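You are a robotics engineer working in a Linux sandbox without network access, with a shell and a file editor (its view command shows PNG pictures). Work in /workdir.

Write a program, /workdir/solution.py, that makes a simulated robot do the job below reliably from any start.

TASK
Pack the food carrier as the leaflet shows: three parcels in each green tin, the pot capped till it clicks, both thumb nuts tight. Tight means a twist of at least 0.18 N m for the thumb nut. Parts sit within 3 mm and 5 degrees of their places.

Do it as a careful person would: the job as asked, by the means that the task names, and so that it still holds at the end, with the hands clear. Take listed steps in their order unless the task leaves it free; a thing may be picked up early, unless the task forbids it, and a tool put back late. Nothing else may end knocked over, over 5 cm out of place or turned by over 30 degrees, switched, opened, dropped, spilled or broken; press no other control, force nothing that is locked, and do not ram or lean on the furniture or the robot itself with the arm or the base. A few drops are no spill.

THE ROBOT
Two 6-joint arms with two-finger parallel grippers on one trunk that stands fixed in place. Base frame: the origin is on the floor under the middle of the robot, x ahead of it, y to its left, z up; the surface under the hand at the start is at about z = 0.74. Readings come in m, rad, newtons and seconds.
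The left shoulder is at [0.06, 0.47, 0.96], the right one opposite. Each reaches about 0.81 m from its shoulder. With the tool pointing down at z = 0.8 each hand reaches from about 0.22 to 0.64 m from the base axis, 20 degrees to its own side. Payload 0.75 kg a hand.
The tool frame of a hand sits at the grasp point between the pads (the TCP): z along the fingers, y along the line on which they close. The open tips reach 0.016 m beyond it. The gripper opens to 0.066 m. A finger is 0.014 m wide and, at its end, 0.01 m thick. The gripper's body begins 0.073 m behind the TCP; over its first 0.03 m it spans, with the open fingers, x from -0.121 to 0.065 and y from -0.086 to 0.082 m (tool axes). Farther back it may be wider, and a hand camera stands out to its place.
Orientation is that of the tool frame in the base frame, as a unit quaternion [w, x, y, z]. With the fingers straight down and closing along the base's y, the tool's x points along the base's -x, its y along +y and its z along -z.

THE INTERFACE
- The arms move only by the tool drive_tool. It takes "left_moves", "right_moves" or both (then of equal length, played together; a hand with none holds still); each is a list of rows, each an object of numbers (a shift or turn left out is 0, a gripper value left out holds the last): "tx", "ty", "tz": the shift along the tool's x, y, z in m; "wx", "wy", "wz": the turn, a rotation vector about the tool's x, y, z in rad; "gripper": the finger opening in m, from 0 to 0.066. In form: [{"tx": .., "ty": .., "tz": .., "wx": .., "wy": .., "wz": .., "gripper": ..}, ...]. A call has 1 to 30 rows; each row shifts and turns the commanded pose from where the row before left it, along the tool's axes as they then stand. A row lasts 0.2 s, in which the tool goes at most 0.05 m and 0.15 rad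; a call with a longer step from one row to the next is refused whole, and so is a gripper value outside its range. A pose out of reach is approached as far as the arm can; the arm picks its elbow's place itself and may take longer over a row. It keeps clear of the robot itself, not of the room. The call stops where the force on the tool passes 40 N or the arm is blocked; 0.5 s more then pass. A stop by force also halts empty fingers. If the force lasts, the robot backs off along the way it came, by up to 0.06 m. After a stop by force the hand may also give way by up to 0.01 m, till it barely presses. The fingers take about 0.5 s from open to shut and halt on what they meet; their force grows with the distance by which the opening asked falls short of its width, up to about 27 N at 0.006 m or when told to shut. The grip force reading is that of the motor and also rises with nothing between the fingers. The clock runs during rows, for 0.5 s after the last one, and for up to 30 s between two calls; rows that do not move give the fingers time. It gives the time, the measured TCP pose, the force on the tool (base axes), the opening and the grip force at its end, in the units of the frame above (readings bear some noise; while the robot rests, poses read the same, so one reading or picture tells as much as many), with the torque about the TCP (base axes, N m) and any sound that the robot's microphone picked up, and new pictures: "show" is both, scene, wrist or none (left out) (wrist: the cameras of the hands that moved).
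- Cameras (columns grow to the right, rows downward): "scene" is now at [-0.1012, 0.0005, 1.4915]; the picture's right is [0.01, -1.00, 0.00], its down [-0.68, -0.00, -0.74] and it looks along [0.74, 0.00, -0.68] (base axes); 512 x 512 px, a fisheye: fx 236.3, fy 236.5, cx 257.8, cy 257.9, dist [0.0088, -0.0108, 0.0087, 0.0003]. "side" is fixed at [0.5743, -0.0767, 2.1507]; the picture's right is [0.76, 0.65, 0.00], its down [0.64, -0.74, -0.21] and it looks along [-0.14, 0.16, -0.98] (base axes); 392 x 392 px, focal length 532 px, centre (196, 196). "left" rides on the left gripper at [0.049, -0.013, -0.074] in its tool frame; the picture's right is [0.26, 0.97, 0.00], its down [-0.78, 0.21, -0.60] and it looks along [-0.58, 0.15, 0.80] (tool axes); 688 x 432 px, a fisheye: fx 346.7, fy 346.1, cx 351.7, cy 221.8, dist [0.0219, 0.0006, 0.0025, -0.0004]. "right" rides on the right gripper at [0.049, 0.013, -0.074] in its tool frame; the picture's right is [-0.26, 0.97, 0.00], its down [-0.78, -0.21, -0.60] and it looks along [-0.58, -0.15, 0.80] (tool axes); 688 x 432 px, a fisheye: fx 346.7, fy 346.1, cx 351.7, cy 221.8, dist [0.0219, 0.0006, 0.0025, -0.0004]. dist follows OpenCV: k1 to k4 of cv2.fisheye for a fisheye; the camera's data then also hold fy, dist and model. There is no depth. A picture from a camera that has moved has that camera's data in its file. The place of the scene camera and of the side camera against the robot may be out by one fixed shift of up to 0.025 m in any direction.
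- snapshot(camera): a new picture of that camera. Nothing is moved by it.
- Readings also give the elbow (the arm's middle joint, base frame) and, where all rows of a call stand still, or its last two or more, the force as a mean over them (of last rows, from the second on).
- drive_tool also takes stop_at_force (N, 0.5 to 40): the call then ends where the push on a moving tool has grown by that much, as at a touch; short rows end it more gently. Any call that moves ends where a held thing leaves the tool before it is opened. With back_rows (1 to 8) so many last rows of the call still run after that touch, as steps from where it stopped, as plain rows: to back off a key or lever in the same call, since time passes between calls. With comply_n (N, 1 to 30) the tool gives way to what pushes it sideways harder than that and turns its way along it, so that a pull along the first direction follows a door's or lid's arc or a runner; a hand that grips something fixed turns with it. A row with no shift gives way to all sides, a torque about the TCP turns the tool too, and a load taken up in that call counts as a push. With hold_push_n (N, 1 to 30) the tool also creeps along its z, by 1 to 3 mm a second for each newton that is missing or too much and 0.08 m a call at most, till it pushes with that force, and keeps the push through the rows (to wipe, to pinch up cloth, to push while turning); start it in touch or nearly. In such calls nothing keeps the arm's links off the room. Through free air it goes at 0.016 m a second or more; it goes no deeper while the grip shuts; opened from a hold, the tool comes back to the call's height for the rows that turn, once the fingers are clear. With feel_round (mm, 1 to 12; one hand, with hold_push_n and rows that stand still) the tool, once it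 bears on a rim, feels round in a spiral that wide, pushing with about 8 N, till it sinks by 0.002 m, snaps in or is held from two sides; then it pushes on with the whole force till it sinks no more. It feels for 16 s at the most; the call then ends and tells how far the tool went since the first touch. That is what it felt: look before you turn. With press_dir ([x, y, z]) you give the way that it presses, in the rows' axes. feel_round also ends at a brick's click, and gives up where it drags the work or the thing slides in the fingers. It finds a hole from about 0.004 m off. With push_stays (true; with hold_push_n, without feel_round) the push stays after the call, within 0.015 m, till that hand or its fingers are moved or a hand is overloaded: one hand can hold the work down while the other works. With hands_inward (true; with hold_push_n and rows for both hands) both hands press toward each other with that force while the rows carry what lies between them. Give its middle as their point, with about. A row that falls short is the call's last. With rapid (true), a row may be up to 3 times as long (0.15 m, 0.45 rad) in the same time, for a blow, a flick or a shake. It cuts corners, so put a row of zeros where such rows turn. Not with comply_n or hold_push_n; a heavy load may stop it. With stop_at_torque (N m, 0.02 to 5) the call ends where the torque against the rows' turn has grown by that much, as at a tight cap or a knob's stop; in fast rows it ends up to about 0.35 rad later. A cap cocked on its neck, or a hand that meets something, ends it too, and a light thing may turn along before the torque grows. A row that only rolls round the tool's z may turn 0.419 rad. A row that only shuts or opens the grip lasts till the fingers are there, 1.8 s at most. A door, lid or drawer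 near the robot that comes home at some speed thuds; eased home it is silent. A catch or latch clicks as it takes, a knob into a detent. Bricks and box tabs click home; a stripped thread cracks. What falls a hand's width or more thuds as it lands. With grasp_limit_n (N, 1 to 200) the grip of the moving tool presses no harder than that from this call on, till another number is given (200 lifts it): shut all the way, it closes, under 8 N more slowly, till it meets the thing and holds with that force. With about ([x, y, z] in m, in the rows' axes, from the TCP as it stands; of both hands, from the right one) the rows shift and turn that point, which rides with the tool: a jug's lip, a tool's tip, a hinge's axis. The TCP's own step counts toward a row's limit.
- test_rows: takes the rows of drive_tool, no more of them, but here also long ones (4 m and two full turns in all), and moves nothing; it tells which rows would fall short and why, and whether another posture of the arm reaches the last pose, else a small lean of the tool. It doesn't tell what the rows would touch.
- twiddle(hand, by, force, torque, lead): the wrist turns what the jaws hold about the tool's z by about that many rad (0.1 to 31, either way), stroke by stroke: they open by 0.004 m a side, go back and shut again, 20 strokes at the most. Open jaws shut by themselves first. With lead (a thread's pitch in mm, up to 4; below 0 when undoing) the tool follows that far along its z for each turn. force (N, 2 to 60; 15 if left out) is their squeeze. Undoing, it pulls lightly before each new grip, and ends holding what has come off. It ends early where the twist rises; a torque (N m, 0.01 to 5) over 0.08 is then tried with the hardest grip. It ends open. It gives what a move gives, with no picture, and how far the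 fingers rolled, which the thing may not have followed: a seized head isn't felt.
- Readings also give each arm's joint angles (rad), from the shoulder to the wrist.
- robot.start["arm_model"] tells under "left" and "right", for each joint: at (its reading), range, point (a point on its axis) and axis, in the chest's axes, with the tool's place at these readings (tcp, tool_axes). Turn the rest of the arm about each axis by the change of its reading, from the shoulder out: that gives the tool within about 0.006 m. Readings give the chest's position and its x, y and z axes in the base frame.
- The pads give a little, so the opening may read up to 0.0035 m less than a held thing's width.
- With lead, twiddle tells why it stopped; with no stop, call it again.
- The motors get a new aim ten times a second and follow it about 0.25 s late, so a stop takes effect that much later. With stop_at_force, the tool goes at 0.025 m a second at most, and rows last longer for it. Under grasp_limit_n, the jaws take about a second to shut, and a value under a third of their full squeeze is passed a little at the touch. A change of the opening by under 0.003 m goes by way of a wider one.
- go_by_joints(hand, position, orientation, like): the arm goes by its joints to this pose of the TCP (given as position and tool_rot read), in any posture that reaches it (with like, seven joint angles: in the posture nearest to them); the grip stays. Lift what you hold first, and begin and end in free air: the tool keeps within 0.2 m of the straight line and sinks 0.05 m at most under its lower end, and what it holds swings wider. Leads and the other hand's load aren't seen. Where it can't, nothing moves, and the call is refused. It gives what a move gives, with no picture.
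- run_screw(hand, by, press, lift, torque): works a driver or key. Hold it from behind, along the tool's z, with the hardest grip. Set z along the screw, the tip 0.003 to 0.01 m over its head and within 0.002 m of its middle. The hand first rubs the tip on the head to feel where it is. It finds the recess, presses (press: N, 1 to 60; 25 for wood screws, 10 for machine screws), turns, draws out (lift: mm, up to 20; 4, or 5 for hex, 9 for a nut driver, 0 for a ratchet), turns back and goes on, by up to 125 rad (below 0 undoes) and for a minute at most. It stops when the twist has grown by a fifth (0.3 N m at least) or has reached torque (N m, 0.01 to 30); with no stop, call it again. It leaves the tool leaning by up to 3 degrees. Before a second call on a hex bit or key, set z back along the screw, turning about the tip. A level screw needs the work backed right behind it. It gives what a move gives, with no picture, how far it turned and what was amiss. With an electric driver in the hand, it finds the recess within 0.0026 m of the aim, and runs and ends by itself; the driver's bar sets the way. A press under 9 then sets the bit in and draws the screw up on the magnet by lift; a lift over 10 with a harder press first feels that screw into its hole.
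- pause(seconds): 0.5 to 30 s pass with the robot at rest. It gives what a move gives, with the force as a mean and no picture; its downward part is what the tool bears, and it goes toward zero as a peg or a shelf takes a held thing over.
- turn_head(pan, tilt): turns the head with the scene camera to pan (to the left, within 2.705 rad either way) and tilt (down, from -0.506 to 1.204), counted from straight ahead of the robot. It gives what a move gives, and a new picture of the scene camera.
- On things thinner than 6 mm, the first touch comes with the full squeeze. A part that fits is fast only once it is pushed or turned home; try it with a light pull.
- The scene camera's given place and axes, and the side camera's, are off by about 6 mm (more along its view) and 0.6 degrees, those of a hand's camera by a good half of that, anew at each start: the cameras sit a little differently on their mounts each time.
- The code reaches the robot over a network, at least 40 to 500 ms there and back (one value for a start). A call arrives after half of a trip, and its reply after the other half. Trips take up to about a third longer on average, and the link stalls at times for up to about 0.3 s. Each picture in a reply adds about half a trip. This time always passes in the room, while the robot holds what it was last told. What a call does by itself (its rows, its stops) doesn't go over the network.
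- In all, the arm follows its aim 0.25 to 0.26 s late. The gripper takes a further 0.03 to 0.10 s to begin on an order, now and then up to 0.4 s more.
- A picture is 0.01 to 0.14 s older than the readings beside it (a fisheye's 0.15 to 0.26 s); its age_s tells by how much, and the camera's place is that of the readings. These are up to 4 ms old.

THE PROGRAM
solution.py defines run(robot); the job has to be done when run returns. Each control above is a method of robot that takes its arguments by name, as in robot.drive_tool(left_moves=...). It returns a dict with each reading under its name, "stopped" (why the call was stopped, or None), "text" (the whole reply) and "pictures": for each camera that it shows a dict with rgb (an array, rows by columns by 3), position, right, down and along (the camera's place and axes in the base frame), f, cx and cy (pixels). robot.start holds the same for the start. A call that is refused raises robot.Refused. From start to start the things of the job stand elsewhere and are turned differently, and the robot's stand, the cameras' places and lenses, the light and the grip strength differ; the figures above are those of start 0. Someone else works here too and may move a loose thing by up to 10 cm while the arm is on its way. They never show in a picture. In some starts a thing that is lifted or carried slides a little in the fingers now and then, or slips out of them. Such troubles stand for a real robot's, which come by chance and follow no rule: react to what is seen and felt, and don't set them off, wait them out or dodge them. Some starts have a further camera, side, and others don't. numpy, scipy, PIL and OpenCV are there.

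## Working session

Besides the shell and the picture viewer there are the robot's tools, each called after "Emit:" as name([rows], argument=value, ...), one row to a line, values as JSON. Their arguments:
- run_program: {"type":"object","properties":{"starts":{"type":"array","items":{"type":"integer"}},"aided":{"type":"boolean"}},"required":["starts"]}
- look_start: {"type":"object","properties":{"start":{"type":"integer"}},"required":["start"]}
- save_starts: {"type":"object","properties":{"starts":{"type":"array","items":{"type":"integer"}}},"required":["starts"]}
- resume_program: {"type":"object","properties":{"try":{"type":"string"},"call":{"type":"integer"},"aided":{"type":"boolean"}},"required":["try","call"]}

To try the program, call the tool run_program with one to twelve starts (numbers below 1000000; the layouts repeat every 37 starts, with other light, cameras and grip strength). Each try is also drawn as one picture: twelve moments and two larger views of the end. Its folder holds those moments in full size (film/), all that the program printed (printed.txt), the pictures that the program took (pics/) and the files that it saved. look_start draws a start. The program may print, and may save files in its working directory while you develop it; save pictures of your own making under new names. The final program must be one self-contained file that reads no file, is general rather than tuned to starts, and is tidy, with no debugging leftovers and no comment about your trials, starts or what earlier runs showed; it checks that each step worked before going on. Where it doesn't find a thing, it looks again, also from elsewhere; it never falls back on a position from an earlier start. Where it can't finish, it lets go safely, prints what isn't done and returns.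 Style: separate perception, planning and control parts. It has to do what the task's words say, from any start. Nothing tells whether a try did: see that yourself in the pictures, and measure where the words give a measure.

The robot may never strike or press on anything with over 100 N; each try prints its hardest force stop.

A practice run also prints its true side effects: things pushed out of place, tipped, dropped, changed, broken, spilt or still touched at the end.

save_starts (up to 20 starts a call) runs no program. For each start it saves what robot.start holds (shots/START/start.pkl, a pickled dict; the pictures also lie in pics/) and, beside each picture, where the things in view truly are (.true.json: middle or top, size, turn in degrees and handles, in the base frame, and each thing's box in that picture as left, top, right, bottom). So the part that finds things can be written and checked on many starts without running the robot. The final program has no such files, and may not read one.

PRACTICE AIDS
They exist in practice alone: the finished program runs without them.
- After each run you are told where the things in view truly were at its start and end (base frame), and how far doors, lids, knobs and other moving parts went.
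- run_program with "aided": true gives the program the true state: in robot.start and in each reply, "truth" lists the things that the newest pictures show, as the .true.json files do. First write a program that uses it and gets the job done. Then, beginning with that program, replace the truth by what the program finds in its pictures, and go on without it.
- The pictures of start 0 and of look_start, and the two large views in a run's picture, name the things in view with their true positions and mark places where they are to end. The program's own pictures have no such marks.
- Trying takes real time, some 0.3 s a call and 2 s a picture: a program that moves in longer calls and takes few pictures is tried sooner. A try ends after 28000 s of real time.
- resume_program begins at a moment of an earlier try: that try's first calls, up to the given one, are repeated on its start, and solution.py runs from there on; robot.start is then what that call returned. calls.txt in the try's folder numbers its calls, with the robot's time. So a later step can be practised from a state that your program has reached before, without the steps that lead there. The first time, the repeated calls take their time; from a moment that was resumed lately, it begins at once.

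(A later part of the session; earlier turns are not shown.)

```bash
cd /workdir && cat src/n_job.py src/n_handle2.py
```

```text
# ======================================================================================
# The job
# ======================================================================================

@dataclass
class Seat:
    """The place of a part on another one."""
    kind: Kind
    base: Thing
    place: np.ndarray

    def poses(self, lift=0.0):
        return np.array([raised(self.base.pose @ self.place @ upright(0, 0, 0, yaw), lift) for yaw in HANDLING[self.kind].turns])

    def nearest(self, thing):
        return min(self.poses(), key=lambda seated: abs(difference(thing.pose, seated)[5]))

    def has(self, thing, shift, lift, angle):
        """Whether a thing is here, to within so much across, in height and in its turn."""
        step = difference(thing.pose, self.nearest(thing))
        turned = np.linalg.norm(step[3:]) if HANDLING[self.kind].turns == BOTH_WAYS else tilt_of(thing.pose)
        return np.linalg.norm(step[:2]) < shift and abs(step[2]) < lift and turned < angle


class Job:
    """The leaflet's steps. Each one checks its result, and can begin anew from whatever a mishap has left."""

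    TRIES = 7

    def __init__(self, robot):
        self.scene = Scene()
        self.hands = Hands(robot, self.scene)
        self.part, self.clicks_before_cap = None, 0
        self.done = 0  #dev

    def next_part(self, kind):
        middle = self.scene.frame.position if self.scene.carrier else np.array([0.35, 0.25, TABLE_Z])
        if not any(thing.kind is kind for thing in self.scene.loose):
            self.scene.loose.append(self.hands.search(kind, middle))
        self.part = min((thing for thing in self.scene.loose if thing.kind is kind), key=lambda thing: flat_distance(thing.position, middle))
        return self.part

    def bring(self, thing, seat, lift, height, opening, steepest=np.pi):
        """Fetches a part and holds it this high over its seat. Returns the place that it will be let go in."""
        room = Room(self.scene.ground, self.scene.tiers if thing.kind not in ROUND_PARTS else [self.scene.frame], seat.base.position)
        goal = self.hands.fetch(thing, self.hands.planner.placings(thing.kind, seat.poses(lift), room, opening, steepest))
        self.hands.travel(raised(goal @ self.hands.grip, height))
        return inverse(seat.base.pose) @ goal

    def aim(self, seat, place, height, tolerance):
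        """Looks at the held part and at the carrier below it, and lines them up at this height."""
        hands = self.hands
        if self.scene.has_moved(hands.measure_held()):
            raise Trouble('the carrier is not where it was')
        note_thing('base', seat.base)  #dev
        above = raised(seat.base.pose @ place @ hands.grip, height)
        if np.linalg.norm(difference(above, hands.arm.pose)[3:]) > 12 * DEG:
            raise Trouble(f'the {seat.kind.name} has turned in the fingers')
        hands.move(above, pace=0.25)
        hands.settle(above, tolerance)

    def review(self, thing, seat, spread):
        """Looks where a part has ended."""
        thing.pose = seat.nearest(thing)
        picture = self.hands.inspect()
        if not refit(picture, [thing], spread):
            raise Trouble(f'the {thing.kind.name} is not in its place')
        if thing.kind in ROUND_PARTS:
            self.scene.follow_rods(picture)
        note_thing('packed', thing, md(difference(thing.pose, seat.nearest(thing))))  #dev

    def accept(self, thing, seat, *tolerances):
        if not seat.has(thing, *tolerances):
            raise Trouble(f'the {thing.kind.name} does not sit right')
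        self.scene.pack(thing)

    def take_frame(self):
        if not self.scene.carrier:
            self.scene.pack(self.next_part(FRAME))
        self.hands.inspect()

    def thread(self, seat, place, touch):
        """Lowers the held part's ears over the rods' tips, which they meet at this height, circling wider at each try."""
        hands, shares = self.hands, np.linspace(0, 1, 25)[1:]
        for radius in np.arange(4) * MM:
            self.aim(seat, place, touch + 10 * MM, 0.9 * MM)
            seated, grip = seat.base.pose @ place, hands.grip
            hands.move(raised(seated @ grip, touch + 2 * MM), pace=0.2)
            circling = heading(4 * np.pi * shares) * radius * np.minimum(1, 4 * np.minimum(shares, 1 - shares))[:, None]
            hands.arm.follow([shifted(seated @ grip, shift + UP * (touch + 2 * MM - 9 * MM * share)) for share, shift in zip(shares, circling)], pace=0.05)
            hands.check()
            hands.measure_held()
            sunk = seated[2, 3] + touch - apply(hands.held.pose, RODS)[:, 2]
            note('threaded', radius * 1e3, md(difference(inverse(hands.grip), inverse(grip))), sunk * 1e3)  #dev
            if sunk.min() > 3 * MM and np.linalg.norm(difference(inverse(hands.grip), inverse(grip))[3:5]) < 2 * DEG:
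                return
            hands.move(raised(seated @ grip, touch + 14 * MM), pace=0.3)
        raise Trouble(f'the {seat.kind.name} does not go over the rods')

    def stack(self, kind):
        hands, frame, z = self.hands, self.scene.frame, self.scene.next_tier_height
        thing, seat, tolerances = self.next_part(kind), Seat(kind, frame, pose(UP * z)), (3 * MM, 3 * MM, 4 * DEG)
        if not seat.has(thing, *tolerances):
            touch = S.rod_z - z - (0 if kind is LID else S.ear_z - 6 * MM)
            place = self.bring(thing, seat, 0, touch + (20 if kind is LID else 32) * MM, 20 * MM)
            self.aim(seat, place, touch + 12 * MM, 2 * MM)
            self.thread(seat, place, touch)
            hands.move(raised(frame.pose @ place @ hands.grip, 8 * MM), pace=0.5)
            hands.arm.rebase()
            hands.move(raised(frame.pose @ place @ hands.grip, 0.5 * MM), pace=0.2)
            hands.let_go(16 * MM)
            self.review(thing, seat, spread_of(2, 1, 0.5, 2))
        self.accept(thing, seat, *tolerances)

    def lay_parcel(self, lane):
        """Beside the wall the fingers have no room at the floor, so there the parcel is let go a little higher."""
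        hands, tin = self.hands, self.scene.tiers[-1]
        thing, seat = self.next_part(PARCEL), Seat(PARCEL, tin, pose((0, lane * LANE_PITCH, TIN_FLOOR_Z)))
        if not seat.has(thing, 15 * MM, 10 * MM, 25 * DEG):
            drop = 12.5 * MM if lane else 6 * MM if len(self.scene.tiers) == 2 else 3 * MM
            place = self.bring(thing, seat, drop, 45 * MM - drop, 32 * MM, 11 * DEG)
            self.aim(seat, place, 12 * MM, 2 * MM)
            self.aim(seat, place, 8 * MM, 1 * MM)
            hands.lower(tin.pose @ place @ hands.grip)
            hands.let_go(4 * MM)
            self.review(thing, seat, spread_of(3, 0.3, 0.3, 4))
        checkpoint('laid', self)  #dev
        for _ in range(4):
            if seat.has(thing, 2.2 * MM, 3 * MM, 3.5 * DEG):
                break
            self.straighten(thing, seat)
        self.accept(thing, seat, 2.7 * MM, 3 * MM, 4.5 * DEG)

    def straighten(self, parcel, seat):
        """Slides a parcel into its place: by its middle, or if it lies askew, by the end that is farther off."""
        seated = seat.nearest(parcel)
        askew = abs(difference(parcel.pose, seated)[5]) > 3 * DEG
        spots = np.array([(x, 0, PARCEL.height) for x in ((-18 * MM, 18 * MM) if askew else (0,))])
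        points, shifts = apply(parcel.pose, spots), (apply(seated, spots) - apply(parcel.pose, spots)) * (1, 1, 0)
        worst = np.linalg.norm(shifts, axis=1).argmax()
        self.hands.use('left')
        self.hands.slide(parcel, points[worst], shifts[worst])
        self.review(parcel, seat, spread_of(3, 0.3, 0.3, 4))

    def seat_pot(self):
        hands, tin = self.hands, self.scene.tiers[-1]
        thing, seat, tolerances = self.next_part(POT), Seat(POT, tin, pose(UP * TIN_FLOOR_Z)), (2.5 * MM, 3.5 * MM, 4 * DEG)
        if not seat.has(thing, *tolerances):
            place = self.bring(thing, seat, 0.5 * MM, 45 * MM, 57 * MM, 21 * DEG)
            self.aim(seat, place, 18 * MM, 2 * MM)
            self.aim(seat, place, 14 * MM, 0.9 * MM)
            hands.move(tin.pose @ place @ hands.grip, pace=0.2)
            hands.let_go(10 * MM)
            self.review(thing, seat, spread_of(3, 2, 1, 1))
        self.accept(thing, seat, *tolerances)
        self.clicks_before_cap = hands.arms['left'].clicks

    def cap_pot(self):
        def has_clicked():
            return hands.arms['left'].clicks > self.clicks_before_cap

        hands, pot = self.hands, self.scene.carrier[-1]
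        thing, seat = self.next_part(CAP), Seat(CAP, pot, pose(UP * CAP_SEAT_Z))
        if not seat.has(thing, 3 * MM, 6 * MM, 8 * DEG) and not has_clicked():
            place = self.bring(thing, seat, 0, 40 * MM, 64 * MM, 21 * DEG)
            self.aim(seat, place, 20 * MM, 2 * MM)
            self.aim(seat, place, 16 * MM, 0.9 * MM)
            hands.move(raised(pot.pose @ place @ hands.grip, 3 * MM), pace=0.15)
            hands.let_go(10 * MM)
            self.review(thing, seat, spread_of(3, 3, 3, 1))
        if not has_clicked():
            if not seat.has(thing, 4 * MM, 8 * MM, 12 * DEG):
                raise Trouble('the cap lies askew on the pot')
            hands.use('left')
            hands.press(thing, apply(thing.pose, UP * CAP.height))
            self.review(thing, seat, spread_of(3, 3, 1, 1))
        if not has_clicked():
            raise Trouble('the cap did not click')
        self.scene.pack(thing)

    def start_nut(self, rod, height):
        """Puts a nut on a rod and turns it down to this height, or to just short of the lid."""
        hands, frame = self.hands, self.scene.frame
        thing, seat = self.next_part(NUT), Seat(NUT, frame, pose(rod + UP * NUT_START_Z))
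        if seat.has(thing, 6 * MM, 9 * MM, 10 * DEG):
            hands.use('left')
            spanner = Spanner(hands, thing)
            spanner.approach()
        else:
            place = self.bring(thing, seat, 0, 41 * MM, 36 * MM, 1 * DEG)
            self.aim(seat, place, 38 * MM, 2 * MM)
            self.aim(seat, place, 11 * MM, 0.7 * MM)
            hands.move(raised(frame.pose @ place @ hands.grip, -1.5 * MM), pace=0.1)
            hands.measure_held()
            if not seat.has(thing, 2.5 * MM, 2.5 * MM, 6 * DEG):
                raise Trouble('the thumb nut did not go onto its rod')
            spanner, hands.held = Spanner(hands, thing), None
            hands.arm.relax()
            spanner.stroke(np.pi, spanner.LIGHT_GRIP, 0.3, stop_at_torque=spanner.SNUG)
        if spanner.run_down(height):
            spanner.ease_off()
        spanner.leave()
        thing.pose = frame.pose @ pose(rod + UP * spanner.height)
        self.scene.pack(thing)

    def tighten(self, rod):
        hands, frame = self.hands, self.scene.frame
        hands.inspect()
        thing = min((thing for thing in self.scene.carrier if thing.kind is NUT), key=lambda nut: flat_distance(nut.position, apply(frame.pose, rod)))
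        thing.pose = at_height(frame.pose @ pose(rod), thing.position[2])
        spanner = Spanner(hands, thing)
        spanner.approach()
        spanner.run_down(ALL_THE_WAY)
        spanner.tighten()
        if spanner.height > NUT_SEAT_Z + 2.5 * MM:
            raise Trouble('the thumb nut binds above the lid')
        spanner.leave()

    def steps(self):
        """Both nuts are brought close to the lid before either is tightened: held down by one ear only, it would tip."""
        do = functools.partial
        parcels = [(f'a parcel in its {name} lane', do(self.lay_parcel, lane)) for name, lane in (('middle', 0), ('second', -1), ('third', 1))]
        return [('finding the frame', self.take_frame),
                ('the first green tin', do(self.stack, GREEN_TIN)), *parcels,
                ('the second green tin', do(self.stack, GREEN_TIN)), *parcels,
                ('the yellow tin', do(self.stack, SAUCE_TIN)), ('the pot', self.seat_pot), ('the cap', self.cap_pot), ('the lid', do(self.stack, LID)),
                ('the first thumb nut', do(self.start_nut, RODS[0], NUT_SEAT_Z + 1.4 * MM)), ('a look at the carrier', self.hands.inspect),
                ('the second thumb nut', do(self.start_nut, RODS[1], ALL_THE_WAY)),
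                ('tightening the first nut', do(self.tighten, RODS[0])), ('tightening the second nut', do(self.tighten, RODS[1]))]

    def recover(self):
        """Frees the hand, and finds the carrier and the part in work anew."""
        at_carrier = self.scene.carrier and flat_distance(self.hands.arm.pose[:3, 3], self.scene.frame.position) < 0.15
        self.hands.come_free()
        if self.part in self.scene.loose:
            self.hands.find_again(self.part)
        if at_carrier:
            self.hands.inspect()

    def attempt(self, step):
        for tried in range(1, self.TRIES + 1):
            try:
                if tried > 1:
                    self.recover()
                return step()
            except Trouble as trouble:
                note('TROUBLE', trouble)  #dev
                if tried == self.TRIES:
                    raise

    def work(self):
        steps = self.steps()
        del steps[:self.done]  #dev
        try:
            if not self.scene.ground:
                self.attempt(self.hands.survey)
            while steps:
                checkpoint(f'step {self.done}', self)  #dev
                self.attempt(steps[0][1])
                del steps[0]
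                self.done += 1  #dev
            print('The carrier is packed: the cap has clicked and both thumb nuts are tight.')
        except (Trouble, Missing) as trouble:
            print(f'Stopped, since {trouble}. Not done: {", ".join(name for name, _ in steps)}.')
            with contextlib.suppress(Trouble):
                self.hands.come_free()
        with contextlib.suppress(Trouble):
            self.hands.park()


def run(robot):
    Job(robot).work()


# ======================================================================================
# Control: turning a nut
# ======================================================================================

class Spanner:
    """Turns a nut that stands on its rod, by strokes of the wrist alone. The fingertips stay above the lid."""

    SWING, MOST_STROKES = 2.6, 14
    LIGHT_GRIP, FIRM_GRIP = 20, 28
    SNUG, TIGHT = 0.12, 0.21

    def __init__(self, hands, nut):
        self.hands, self.arm, self.nut, self.frame = hands, hands.arm, nut, hands.scene.frame

    @property
    def height(self):
        return self.nut.position[2] - self.frame.position[2]

    @property
    def grip_point(self):
        return np.r_[self.nut.position[:2], self.frame.position[2] + max(self.height + 5 * MM, OVER_LID_Z)]

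    def find_nut(self):
        self.hands.confirm(self.nut, self.arm.look(), spread_of(2, 1.5, 0.2, 1))
        note_thing('nut', self.nut, self.height * 1e3)  #dev

    def approach(self):
        def above(height):
            return tool_down(self.grip_point + UP * (FINGERTIP_Z + height), outward)

        outward = self.hands.reach.outward(self.nut.position)
        self.hands.travel(above(25 * MM), opening=38 * MM)
        self.find_nut()
        self.hands.settle(above(20 * MM), 1.5 * MM)
        self.hands.lower(above(0.5 * MM))
        self.arm.relax()

    def centre(self):
        off = self.grip_point - apply(self.arm.pose, (0, 0, FINGERTIP_Z))
        if np.linalg.norm(off) > 0.7 * MM:
            self.arm.trim(0.8 * off)

    def wind(self, angle=SWING):
        """Brings the open fingers round to where a stroke begins."""
        self.arm.grip(32 * MM)
        self.centre()
        self.arm.roll_to(angle)
        self.hands.check()
        self.find_nut()
        self.centre()

    def stroke(self, angle, force, step, **options):
        """Grips and turns. Returns whether a stop on torque has ended the turn."""
        arm = self.arm
        arm.grip(0.0, grasp_limit_n=force)
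        if arm.opening < HANDLING[NUT].widths[0]:
            raise Trouble('the fingers missed the thumb nut')
        arm.roll_to(max(arm.aim[5] - angle, -self.SWING), step, **options)
        note('   j6', float(arm.joints[5] / DEG), 'tq', float(arm.twist * 1e3), 'sq', arm.squeeze, truths('thumb nut', 'carrier frame', 'carrier lid'))  #dev
        if 'torque' in (arm.stopped or ''):
            return True
        self.hands.check()
        return False

    def run_down(self, height):
        """Turns the nut down to this height over the frame's foot. Returns whether it has got snug before that."""
        stops = 0
        for _ in range(self.MOST_STROKES):
            self.wind()
            angle = 2 * np.pi * (self.height - height) / THREAD_PITCH
            is_snug = stops == 2 or (stops == 1 and self.height < NUT_SEAT_Z + 0.5 * MM)
            if is_snug or angle < 1.5:
                return is_snug
            stops = stops + 1 if self.stroke(angle, self.LIGHT_GRIP, 0.2, stop_at_torque=self.SNUG) else 0
        raise Trouble('the thumb nut does not go down')

    def ease_off(self):
        self.wind(-np.pi / 4)
        self.stroke(-np.pi, self.FIRM_GRIP, 0.2)

    def tighten(self):
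        """Turns till the twist is reached twice running. The wrist springs back after a stop, so a plain stroke comes last."""
        stops = 0
        for _ in range(self.MOST_STROKES // 2):
            self.wind()
            if stops == 2:
                return self.stroke(0.9, self.FIRM_GRIP, 0.07)
            stops = stops + 1 if self.stroke(1.7, self.FIRM_GRIP, 0.07, stop_at_torque=self.TIGHT) else 0
        raise Trouble('the thumb nut does not get tight')

    def leave(self):
        self.arm.hold_still()
        self.hands.let_go()
        self.arm.roll_to(0.0)
```

```bash
cd /workdir && cat src/l_plan.py src/l_room.py
```

```text
# ======================================================================================
# Planning: grips, views and relays
# ======================================================================================

ANY_YAW = tuple(np.arange(0, 360, 15) * DEG)
BOTH_WAYS = (0.0, np.pi)
FINGERTIP_Z, PAD_X = 16 * MM, 3.5 * MM
FINGERTIP = np.array([6 * MM, 0, FINGERTIP_Z])


@dataclass(frozen=True)
class Handling:
    """How a kind of part is gripped. A hold is (x, y, yaw, cost); the turns are those that leave the part the same."""
    holds: tuple
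    turns: tuple
    tips: float
    opening: float
    widths: tuple
    force: float
    easy_pitch: float = 30 * DEG
    rolls: tuple = (0.0,)
    easy_roll: float = 15 * DEG
    pad_x: float = PAD_X


def wall_holds(angles):
    """On a tin's wall at these angles from the ear behind the hand, with the tool's y toward the tin's middle."""
    return tuple((*heading(ear + angle * DEG)[:2] * 64.5 * MM, ear + (angle + 90) * DEG, ((angle - 90) / 45) ** 2)
                 for angle in angles for ear in BOTH_WAYS)


def middle_holds(yaws, offsets=(0.0,)):
    return tuple((x, 0.0, yaw, (x / (14 * MM)) ** 2) for yaw in yaws for x in offsets)


TIN_HANDLING = Handling(wall_holds(range(35, 120, 10)), BOTH_WAYS, 13 * MM, 28 * MM, (1.5 * MM, 7 * MM), 200, 15 * DEG)
HANDLING = {
    GREEN_TIN: TIN_HANDLING,
    SAUCE_TIN: TIN_HANDLING,
    LID: Handling(middle_holds(BOTH_WAYS), BOTH_WAYS, 29 * MM, 34 * MM, (4 * MM, 18 * MM), 200, 25 * DEG, tuple(np.arange(-30, 31, 10) * DEG)),
    PARCEL: Handling(middle_holds(BOTH_WAYS, np.arange(-15, 16, 5) * MM), BOTH_WAYS, 6 * MM, 42 * MM, (20 * MM, 33 * MM), 15,
                     rolls=(-12 * DEG, 0.0, 12 * DEG), easy_roll=7 * DEG),
    POT: Handling(middle_holds(ANY_YAW), ANY_YAW, 11 * MM, 64 * MM, (38 * MM, 51 * MM), 15, 20 * DEG),
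    CAP: Handling(middle_holds(ANY_YAW), ANY_YAW, 1.2 * MM, 66 * MM, (49 * MM, 58 * MM), 200, 15 * DEG),
    NUT: Handling(middle_holds(ANY_YAW), ANY_YAW, 6 * MM, 42 * MM, (20 * MM, 28 * MM), 20, pad_x=1 * MM),
}


@functools.cache
def grips_of(kind):
    """The tool's poses on a part, in the part's axes, and the cost of each."""
    way, grips, costs = HANDLING[kind], [], []
    tips = np.array(list(itertools.product((-2 * MM, 9 * MM), (-way.opening / 2, way.opening / 2), [FINGERTIP_Z])))
    for (x, y, yaw, cost), pitch, roll in itertools.product(way.holds, np.arange(-35, 51, 5) * DEG, way.rolls):
        tool = pose(rotation=turn(heading(yaw) * roll)) @ tool_down((0, 0, 0), yaw, pitch)
        pad, heights = apply(tool, (way.pad_x, 0, FINGERTIP_Z - 4 * MM)), apply(tool, tips)[:, 2]
        grips.append(shifted(tool, (x - pad[0], y - pad[1], max(way.tips - heights.mean(), min(way.tips, 2.5 * MM) - heights.min()))))
        costs.append(cost + (pitch / way.easy_pitch) ** 2 + (roll / way.easy_roll) ** 2)
    return np.array(grips), np.array(costs)


@dataclass
class Transfer:
    """Which arm takes a thing with which grip, and where the thing is to go."""
    cost: float
    arm: str
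    grip: np.ndarray
    goal: np.ndarray
    is_relay: bool = False


class Planner:
    """Chooses grips, spots to pass things on, and camera poses."""

    RELAY_COST, FAR_COST, MOST_POSES = 3.0, 6.0, 2400

    def __init__(self, cameras):
        self.cameras = cameras
        self.reaches = {name: Reach(camera.chain) for name, camera in cameras.items()}

    def hidden_ear(self, grips):
        """For each grip on a tin, by how many pixels the ear behind the hand lies outside the left camera's picture."""
        camera = self.cameras['left']
        ears = np.array([apply(inverse(grip @ camera.mount.pose), (np.sign(grip[0, 0]) * S.rod_x, 0, S.ear_z)) for grip in grips])
        pixels = camera.lens.pixels(ears)
        return np.maximum(20 - pixels, pixels + 20 - camera.lens.size).max(1).clip(0)

    def strain(self, name, tools):
        """The strain at these poses and a little above them."""
        reach = self.reaches[name]
        return np.maximum(reach.strain(tools), reach.strain(tools + pose(UP * 60 * MM) - np.eye(4)))

    def with_crowding(self, name, tools, costs, room, opening, beyond=2.0):
        """Adds a cost for coming near obstacles. Poses that cost so much more than the best one are ruled out."""
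        total, order = np.full(len(tools), np.inf), np.argsort(costs)
        order = order[np.isfinite(costs[order])]
        if len(order) > self.MOST_POSES:
            order = order[(np.arange(self.MOST_POSES) ** (np.log(len(order)) / np.log(self.MOST_POSES))).astype(int)]
        for first in range(0, len(order), 200):
            chosen = order[first:first + 200]
            if costs[chosen[0]] > total.min() + beyond:
                break
            gaps = room.gaps(points_of(self.reaches[name], tools[chosen], hand_points(name, opening)))
            total[chosen] = costs[chosen] + np.where(gaps > 0, 8 * np.exp(-gaps / (4 * MM)), 20 - gaps / MM)
        return total

    def cheapest(self, tools, costs, room, opening):
        """For each row of the left tool's poses, the cost and the index of the one that is best, crowding included."""
        rows, best = np.arange(len(tools))[:, None], np.argsort(costs, 1)[:, :3]
        totals = self.with_crowding('left', tools[rows, best].reshape(-1, 4, 4), costs[rows, best].ravel(), room, opening, np.inf).reshape(best.shape)
        return totals.min(1), best[rows[:, 0], totals.argmin(1)]

    def placings(self, kind, goals, room, opening, steepest):
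        """For each grip of the left hand, the cost of the best way to put a part at one of these goals, and that goal."""
        grips, costs = grips_of(kind)
        if kind in TINS:
            costs = costs + (self.hidden_ear(grips) / (60 if kind is GREEN_TIN else 4)) ** 2
        tools, costs = goals @ grips[:, None], np.where(np.arccos(-grips[:, 2, 2].clip(-1, 1)) < steepest, costs, np.inf)
        totals, best = self.cheapest(tools, costs[:, None] + self.strain('left', tools), room, opening)
        return totals, goals[best]

    def transfers(self, thing, placings, room, spots):
        """Ways to bring a thing to its goal or nearer to it, the best first."""
        way, (grips, costs), (placing_costs, goals) = HANDLING[thing.kind], grips_of(thing.kind), placings
        tools = thing.pose @ grips
        direct = self.with_crowding('left', tools, self.strain('left', tools) + placing_costs, room, way.opening)
        found = [Transfer(direct[k], 'left', grips[k], goals[k]) for k in np.argsort(direct)[:12]]
        if direct.min() > self.RELAY_COST + placing_costs.min():
            rests, onward = self.rests(thing, spots, placing_costs, room)
            for name in self.reaches:
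                picks = self.with_crowding(name, tools, self.strain(name, tools) + costs, room, way.opening)
                chosen = np.argsort(picks)[:80]
                pairs = (rests[:, None] @ grips[chosen]).reshape(-1, 4, 4)
                totals = self.strain(name, pairs) + (onward[:, None] + picks[chosen] + self.RELAY_COST).ravel()
                totals = self.with_crowding(name, pairs, totals, room, way.opening)
                found += [Transfer(totals[k], name, grips[chosen[k % len(chosen)]], rests[k // len(chosen)], True) for k in np.argsort(totals)[:240:24]]
        return sorted((transfer for transfer in found if np.isfinite(transfer.cost)), key=lambda transfer: transfer.cost)

    def rests(self, thing, spots, placing_costs, room):
        """Poses in which a thing could wait for the left hand, and what it would cost from each."""
        left = self.reaches['left'].shoulder
        spots = spots[flat_distance(spots, left) < flat_distance(thing.position, left) + 20 * MM]
        spots = spots[np.argsort(flat_distance(spots, thing.position) + 8 * np.maximum(flat_distance(spots, left) - 0.52, 0))]
        spots = np.vstack([spots[:60:3], spots[np.argsort(flat_distance(spots, thing.position) + flat_distance(spots, self.reaches['right'].shoulder)
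                                                          + 2.5 * flat_distance(spots, left).clip(0.52))][:120:4]])
        rests = np.array([upright(*spot, yaw_of(thing.pose) + yaw) for spot in spots for yaw in np.arange(0, 360, 30) * DEG]).reshape(-1, 4, 4)
        usable = np.argsort(placing_costs)[:60]
        tools = rests[:, None] @ grips_of(thing.kind)[0][usable]
        onward = self.cheapest(tools, self.strain('left', tools) + placing_costs[usable], room, HANDLING[thing.kind].opening)[0]
        return rests, np.minimum(onward, placing_costs.min() + 8 + 60 * (flat_distance(rests[:, :3, 3], left) - 0.5).clip(0))

    def resting_place(self, name, thing, grip, room, spots):
        """Where a held thing can best be set down."""
        spots = spots[np.argsort(flat_distance(spots, thing.position))][:300:3]
        rests = np.array([upright(*spot, yaw) for spot in spots for yaw in ANY_YAW[::2]]).reshape(-1, 4, 4)
        costs = self.strain(name, rests @ grip) + flat_distance(rests[:, :3, 3], thing.position) / 0.1
        costs = self.with_crowding(name, rests @ grip, costs, room, HANDLING[thing.kind].opening)
        return rests[costs.argmin()]

    def touch(self, name, point, room):
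        """The cost and the pose of the best way to put a hand's shut fingertips on a point from above."""
        outward = self.reaches[name].outward(point)
        angles = np.array(list(itertools.product(np.arange(-90, 91, 15), np.arange(0, 46, 5)))) * DEG
        tools = np.array([tool_down(point, outward + swing, pitch) @ pose(-FINGERTIP) for swing, pitch in angles])
        costs = self.strain(name, tools) + (angles[:, 0] / (60 * DEG)) ** 2 + (angles[:, 1] / (20 * DEG)) ** 2
        costs = self.with_crowding(name, tools, costs, room, 0.0)
        return costs.min(), tools[costs.argmin()]

    def grip_cost(self, name, kind, placed):
        grips, costs = grips_of(kind)
        return (self.strain(name, placed @ grips) + costs).min()

    def is_far(self, thing):
        return min(self.grip_cost(name, thing.kind, thing.pose) for name in self.reaches) > self.FAR_COST

    def pull(self, thing, room, ground):
        """The arm that can slide a thing to where it is easier to grip, and the shift; None if there is no such way."""
        best = np.inf, None
        for name, reach in self.reaches.items() if thing.kind in (PARCEL, CAP, NUT) else ():
            effort = self.touch(name, thing.position + UP * thing.kind.height, room)[0]
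            for swing, length in itertools.product(np.arange(-45, 46, 15) * DEG, np.arange(40, 181, 20) * MM):
                shift = -length * heading(reach.outward(thing.position) + swing)
                way = apply(thing.pose, foot_points(thing.kind)) + shift * np.linspace(0.2, 1, 12)[:, None, None]
                if np.isfinite(effort) and ground.is_flat(way).all() and room.gaps(way + UP * 2 * MM).min() > 3 * MM:
                    cost = effort + length / 0.05 + min(20, self.grip_cost(name, thing.kind, shifted(thing.pose, shift)))
                    best = min(best, (cost, (name, shift)), key=lambda entry: entry[0])
        return best[1]

    def views(self, name, room, point, distance, yaw, aside=18 * DEG):
        """A few poses from which a hand's camera sees a point from this distance and about along this yaw, the best first."""
        sight = self.cameras[name].mount.pose[:3, 3] * (1, 0.5, 1) + distance * np.array([-np.sin(aside), 0, np.cos(aside)])
        angles = np.array(list(itertools.product(np.arange(-180, 180, 15), np.arange(-15, 51, 5)))) * DEG
        tools = np.array([tool_down(point, yaw + swing, pitch) @ pose(-sight) for swing, pitch in angles])
        costs = self.reaches[name].strain(tools) + (angles[:, 0] / (50 * DEG)) ** 2 + (angles[:, 1] / (20 * DEG) + 0.5) ** 2
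        gaps = room.gaps(points_of(self.reaches[name], tools, hand_points(name, WIDEST_OPENING)))
        costs += np.where(gaps > 15 * MM, 0, np.inf)
        return [tools[k] for k in np.argsort(costs)[:40:10] if np.isfinite(costs[k])]


# ======================================================================================
# Planning: what an arm reaches, and what it has to keep clear of
# ======================================================================================

class Reach:
    """Which tool poses suit an arm. Its methods take stacks of poses."""

    def __init__(self, chain):
        self.chain = chain
        shoulder, elbow, wrist = chain.points[[1, 2, 4]]
        self.upper, self.fore, self.hand = np.linalg.norm([elbow - shoulder, wrist - elbow, chain.tool[:3, 3] - wrist], axis=1)
        self.longest = 0.977 * (self.upper + self.fore)

    @property
    def shoulder(self):
        return self.chain.base.pose[:3, 3]

    def outward(self, point):
        return np.arctan2(*(point - self.shoulder)[1::-1])

    def wrists(self, tools):
        """Where the wrist is, seen from the shoulder."""
        return tools[..., :3, 3] - self.hand * tools[..., :3, 2] - self.shoulder

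    def forearms(self, tools):
        wrists = self.wrists(tools)
        span = np.linalg.norm(wrists, axis=-1, keepdims=True)
        dip = np.arccos(np.clip((span ** 2 + self.fore ** 2 - self.upper ** 2) / (2 * span * self.fore), -1, 1)) - np.arcsin(wrists[..., 2:] / span)
        return unit(wrists * (1, 1, 0)) * np.cos(dip) - UP * np.sin(dip)

    def wrist_angles(self, tools):
        """The forearm's roll, the wrist's bend and the hand's twist."""
        forearms, fingers, closing = self.forearms(tools), tools[..., :3, 2], tools[..., :3, 1]
        hinge = unit(np.cross(forearms, fingers))
        roll, bend = np.arccos(np.clip([dot(hinge, unit(np.cross(UP, forearms))), dot(forearms, fingers)], -1, 1))
        return roll, bend, np.arctan2(dot(np.cross(closing, hinge), fingers), dot(closing, hinge))

    def strain(self, tools):
        """A cost that rises toward each of the arm's limits and is infinite beyond them."""
        wrists, (roll, bend, twist) = self.wrists(tools), self.wrist_angles(tools)
        ranges = [(np.linalg.norm(wrists, axis=-1), 0.5, self.longest), (flat_distance(wrists, 0), 0.34, 0.19), (roll, 0, 75 * DEG),
                  (bend, 45 * DEG, 14 * DEG), (bend, 95 * DEG, 116 * DEG), (np.abs(twist), 90 * DEG, 160 * DEG)]
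        shares = np.maximum([(value - easy) / (limit - easy) for value, easy, limit in ranges], 0)
        return np.where(shares.max(0) < 1, 2 * (shares ** 4).sum(0), np.inf)

    def bearings(self, tool):
        """The wrist's bearing from the shoulder, and the hand's yaw counted so that it never winds past the wrist's stops."""
        x, y, _ = self.wrists(tool)
        rough = np.arctan2(y, x) + self.wrist_angles(tool)[2]
        return np.arctan2(y, x), rough + wrapped(np.arctan2(-tool[0, 1], tool[1, 1]) - rough)

    def sweep(self, start, goal):
        """Poses from one to the other, on an arc round the shoulder and at the start's height."""
        (bearing, yaw), (last_bearing, last_yaw) = self.bearings(start), self.bearings(goal)
        radius, last_radius = flat_distance(self.wrists(np.array([start, goal])), 0)
        rest = rotvec_of(turn(UP * (yaw - last_yaw)) @ goal[:3, :3] @ start[:3, :3].T)
        count = 2 + int(max(flat_distance(start[:3, 3], goal[:3, 3]) / 0.015, abs(last_yaw - yaw) / 0.1, np.linalg.norm(rest) / 0.1))
        tools = []
        for share in np.linspace(0, 1, count):
            rotation = turn(UP * (last_yaw - yaw) * share) @ turn(rest * share) @ start[:3, :3]
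            wrist = self.shoulder + heading(bearing + (last_bearing - bearing) * share) * (radius + (last_radius - radius) * share)
            tools.append(at_height(pose(wrist + self.hand * rotation[:, 2], rotation), start[2, 3]))
        return np.array(tools)

    def drawn_in(self, tools):
        """These poses, each drawn toward the shoulder as far as is needed to reach it."""
        wrists, tools = self.wrists(tools), tools.copy()
        beyond = flat_distance(wrists, 0) - np.sqrt((self.longest + 3 * MM) ** 2 - wrists[:, 2] ** 2)
        tools[:, :3, 3] -= unit(wrists * (1, 1, 0)) * np.maximum(beyond, 0)[:, None]
        return tools


def slab(z, x_from, x_to, y_from, y_to):
    """Points that fill a level rectangle; it is given in mm."""
    x, y = (np.linspace(a, b, 1 + int(np.ceil(abs(b - a) / 7))) for a, b in ((x_from, x_to), (y_from, y_to)))
    return np.array(list(itertools.product(x, y, [z]))) * MM


@functools.cache
def hand_points(name, opening):
    """Points on those faces of a hand that can meet something below it, in the tool's axes."""
    sections = [(16, -3, 10, 10), (6, -5, 11, 10), (-6, -9, 13, 11), (-20, -14, 17, 17), (-40, -24, 26, 24), (-60, -30, 30, 28)]
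    finger = np.vstack([slab(z, a, b, 0, thickness) for z, a, b, thickness in sections]) + (0, opening / 2, 0)
    lens = -13 if name == 'left' else 13
    rail = [slab(-73, -24, 24, -84, 84), *(slab(z, side * x, side * x, -84, 84) for z, x in ((-79, 28), (-86, 31), (-93, 34), (-98, 38)) for side in (-1, 1))]
    camera = [slab(-68, 42, 65, lens - 14, lens + 14), slab(-85, 30, 65, lens - 20, lens + 20), slab(-120, 45, 65, -35, 35)]
    box = [slab(-90, -105, -95, -25, 25), slab(-96, -88, -88, -25, 25), slab(-98, -81, -45, -25, 25), slab(-108, -120, -112, -25, 25)]
    return np.vstack([finger, finger * (1, -1, 1), *rail, *camera, *box])


@dataclass(frozen=True)
class Solid:
    """An upright box with round edges, or a ring, as a part of a thing."""
    radius: float
    top: float
    x: float = 0.0
    y: float = 0.0
    half_x: float = 0.0
    half_y: float = 0.0
    hollow: float = -1.0

    def gaps(self, points):
        x, y, z = points.T
        along, across = np.maximum(np.abs(x - self.x) - self.half_x, 0), np.maximum(np.abs(y - self.y) - self.half_y, 0)
        distance = np.sqrt(along ** 2 + across ** 2)
        return np.maximum(np.maximum(distance - self.radius, self.hollow - distance), z - self.top)


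def at_both_rods(radius, top):
    return [Solid(radius, top, side * S.rod_x) for side in (-1, 1)]


TIN_SOLIDS = [Solid(67 * MM, 38 * MM), *at_both_rods(S.ear_r, S.ear_z)]
TIN_FROM_INSIDE = [Solid(85 * MM, 38 * MM, hollow=66 * MM)]
SOLIDS = {
    FRAME: [Solid(S.plate_r, S.plate_z), *at_both_rods(13 * MM, S.plate_z), *at_both_rods(5 * MM, S.rod_z)],
    GREEN_TIN: TIN_SOLIDS,
    SAUCE_TIN: TIN_SOLIDS,
    LID: [Solid(67 * MM, 14 * MM), Solid(7 * MM, 44 * MM, half_x=36 * MM), *at_both_rods(S.ear_r, S.lid_ear_z)],
    PARCEL: [Solid(2 * MM, 17 * MM, half_x=31 * MM, half_y=12.5 * MM)],
    POT: [Solid(S.pot_r, 26 * MM)],
    CAP: [Solid(S.cap_r, 10 * MM)],
    NUT: [Solid(S.nut_r, 16 * MM)],
}


@functools.cache
def foot_points(kind):
    """Points that fill a part's underside."""
    grid = slab(0, -88, 88, -66, 66) if kind in ROUND_PARTS else slab(0, -33, 33, -33, 33)
    return grid[np.min([solid.gaps(grid) for solid in SOLIDS[kind]], 0) < 4 * MM]


class Room:
    """The obstacles on the table, for a hand that works at the focus."""

    AMPLE = 27 * MM

    def __init__(self, ground, things, focus=None):
        self.leaflet, self.bodies = ground and ground.leaflet, []
        for thing in things:
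            inside = focus is not None and thing.kind in TINS and flat_distance(focus, thing.position) < 55 * MM
            self.bodies.append((thing.pose, TIN_FROM_INSIDE if inside else SOLIDS[thing.kind]))
        if ground:
            (x, y), top = TRAY_HALF_SIZE - 3 * MM, TRAY_RIM_Z - TABLE_Z
            self.bodies.append((ground.tray, [rim for side in (-1, 1) for rim in (
                Solid(3 * MM, top, x=side * x, half_y=y), Solid(3 * MM, top, y=side * y, half_x=x))]))

    def gaps(self, points):
        """How far each row of points stays from all obstacles."""
        flat = points.reshape(-1, 3)
        (x, y, z), gaps = flat.T.astype(np.float32), np.full(len(flat), self.AMPLE)
        for placed, solids in self.bodies:
            extent = max(np.hypot(abs(s.x) + s.half_x, abs(s.y) + s.half_y) + s.radius for s in solids) + self.AMPLE
            near = np.flatnonzero(z < float(placed[2, 3] + max(s.top for s in solids) + self.AMPLE))
            near = near[(x[near] - placed[0, 3]) ** 2 + (y[near] - placed[1, 3]) ** 2 < extent ** 2]
            local = apply(inverse(placed), flat[near])
            gaps[near] = np.min([gaps[near]] + [solid.gaps(local) for solid in solids], 0)
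        gaps = np.minimum(gaps, np.maximum(x - PLATFORM_FRONT_X, z - PLATFORM_TOP_Z))
        if self.leaflet is not None:
            x, y, z = apply(inverse(self.leaflet), flat).T
            sides = z * np.sin(LEAFLET_LEAN) - x * np.cos(LEAFLET_LEAN), np.abs(y) - LEAFLET_HALF_WIDTH, z - LEAFLET_HEIGHT
            gaps = np.minimum(gaps, np.max(sides, 0))
        return gaps.reshape(points.shape[:-1]).min(-1)


def points_of(reach, tools, body):
    """Where the points of a body that rides on the tool are at each of these poses, with those of the forearm's underside."""
    forearms = reach.forearms(tools)[:, None]
    side = unit(np.cross(UP, forearms))
    axis = reach.shoulder + reach.wrists(tools)[:, None] - forearms * np.linspace(0, 0.2, 11)[:, None]
    forearm = [axis + np.cross(side, forearms) * 35 * MM + side * offset for offset in (-25 * MM, 0, 25 * MM)]
    return np.concatenate([body @ np.swapaxes(tools[:, :3, :3], 1, 2) + tools[:, None, :3, 3], *forearm], 1)


def route(reach, room, body, start, goal, low, margin=25 * MM):
    """The legs from one pose to another: up, across and down. A low route stays no higher than is needed."""
    tools = reach.sweep(start, goal)
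    heights = np.full(len(tools), min(start[2, 3], goal[2, 3]))
    heights[[0, -1]] = start[2, 3], goal[2, 3] + 12 * MM
    if not low:
        climb = 15 * MM * np.arange(len(tools))
        heights = np.minimum(heights.max(), np.minimum(heights[0] + climb, heights[-1] + climb[::-1]))
        heights[[0, -1]] = start[2, 3], goal[2, 3] + 12 * MM
    for _ in range(30):
        tools[:, 2, 3] = heights
        short = room.gaps(points_of(reach, reach.drawn_in(tools), body)) < margin
        if not short.any():
            break
        heights += short * 10 * MM
    heights = np.minimum(np.maximum.accumulate(heights), np.maximum.accumulate(heights[::-1])[::-1])
    ahead = np.abs(np.arange(len(tools))[:, None] - np.arange(len(tools)))
    tools[:, 2, 3] = (heights - 15 * MM * np.maximum(ahead - 2, 0)).max(1)
    tools = reach.drawn_in(tools)
    return [[tools[0]], list(tools[1:]), [goal]]
```

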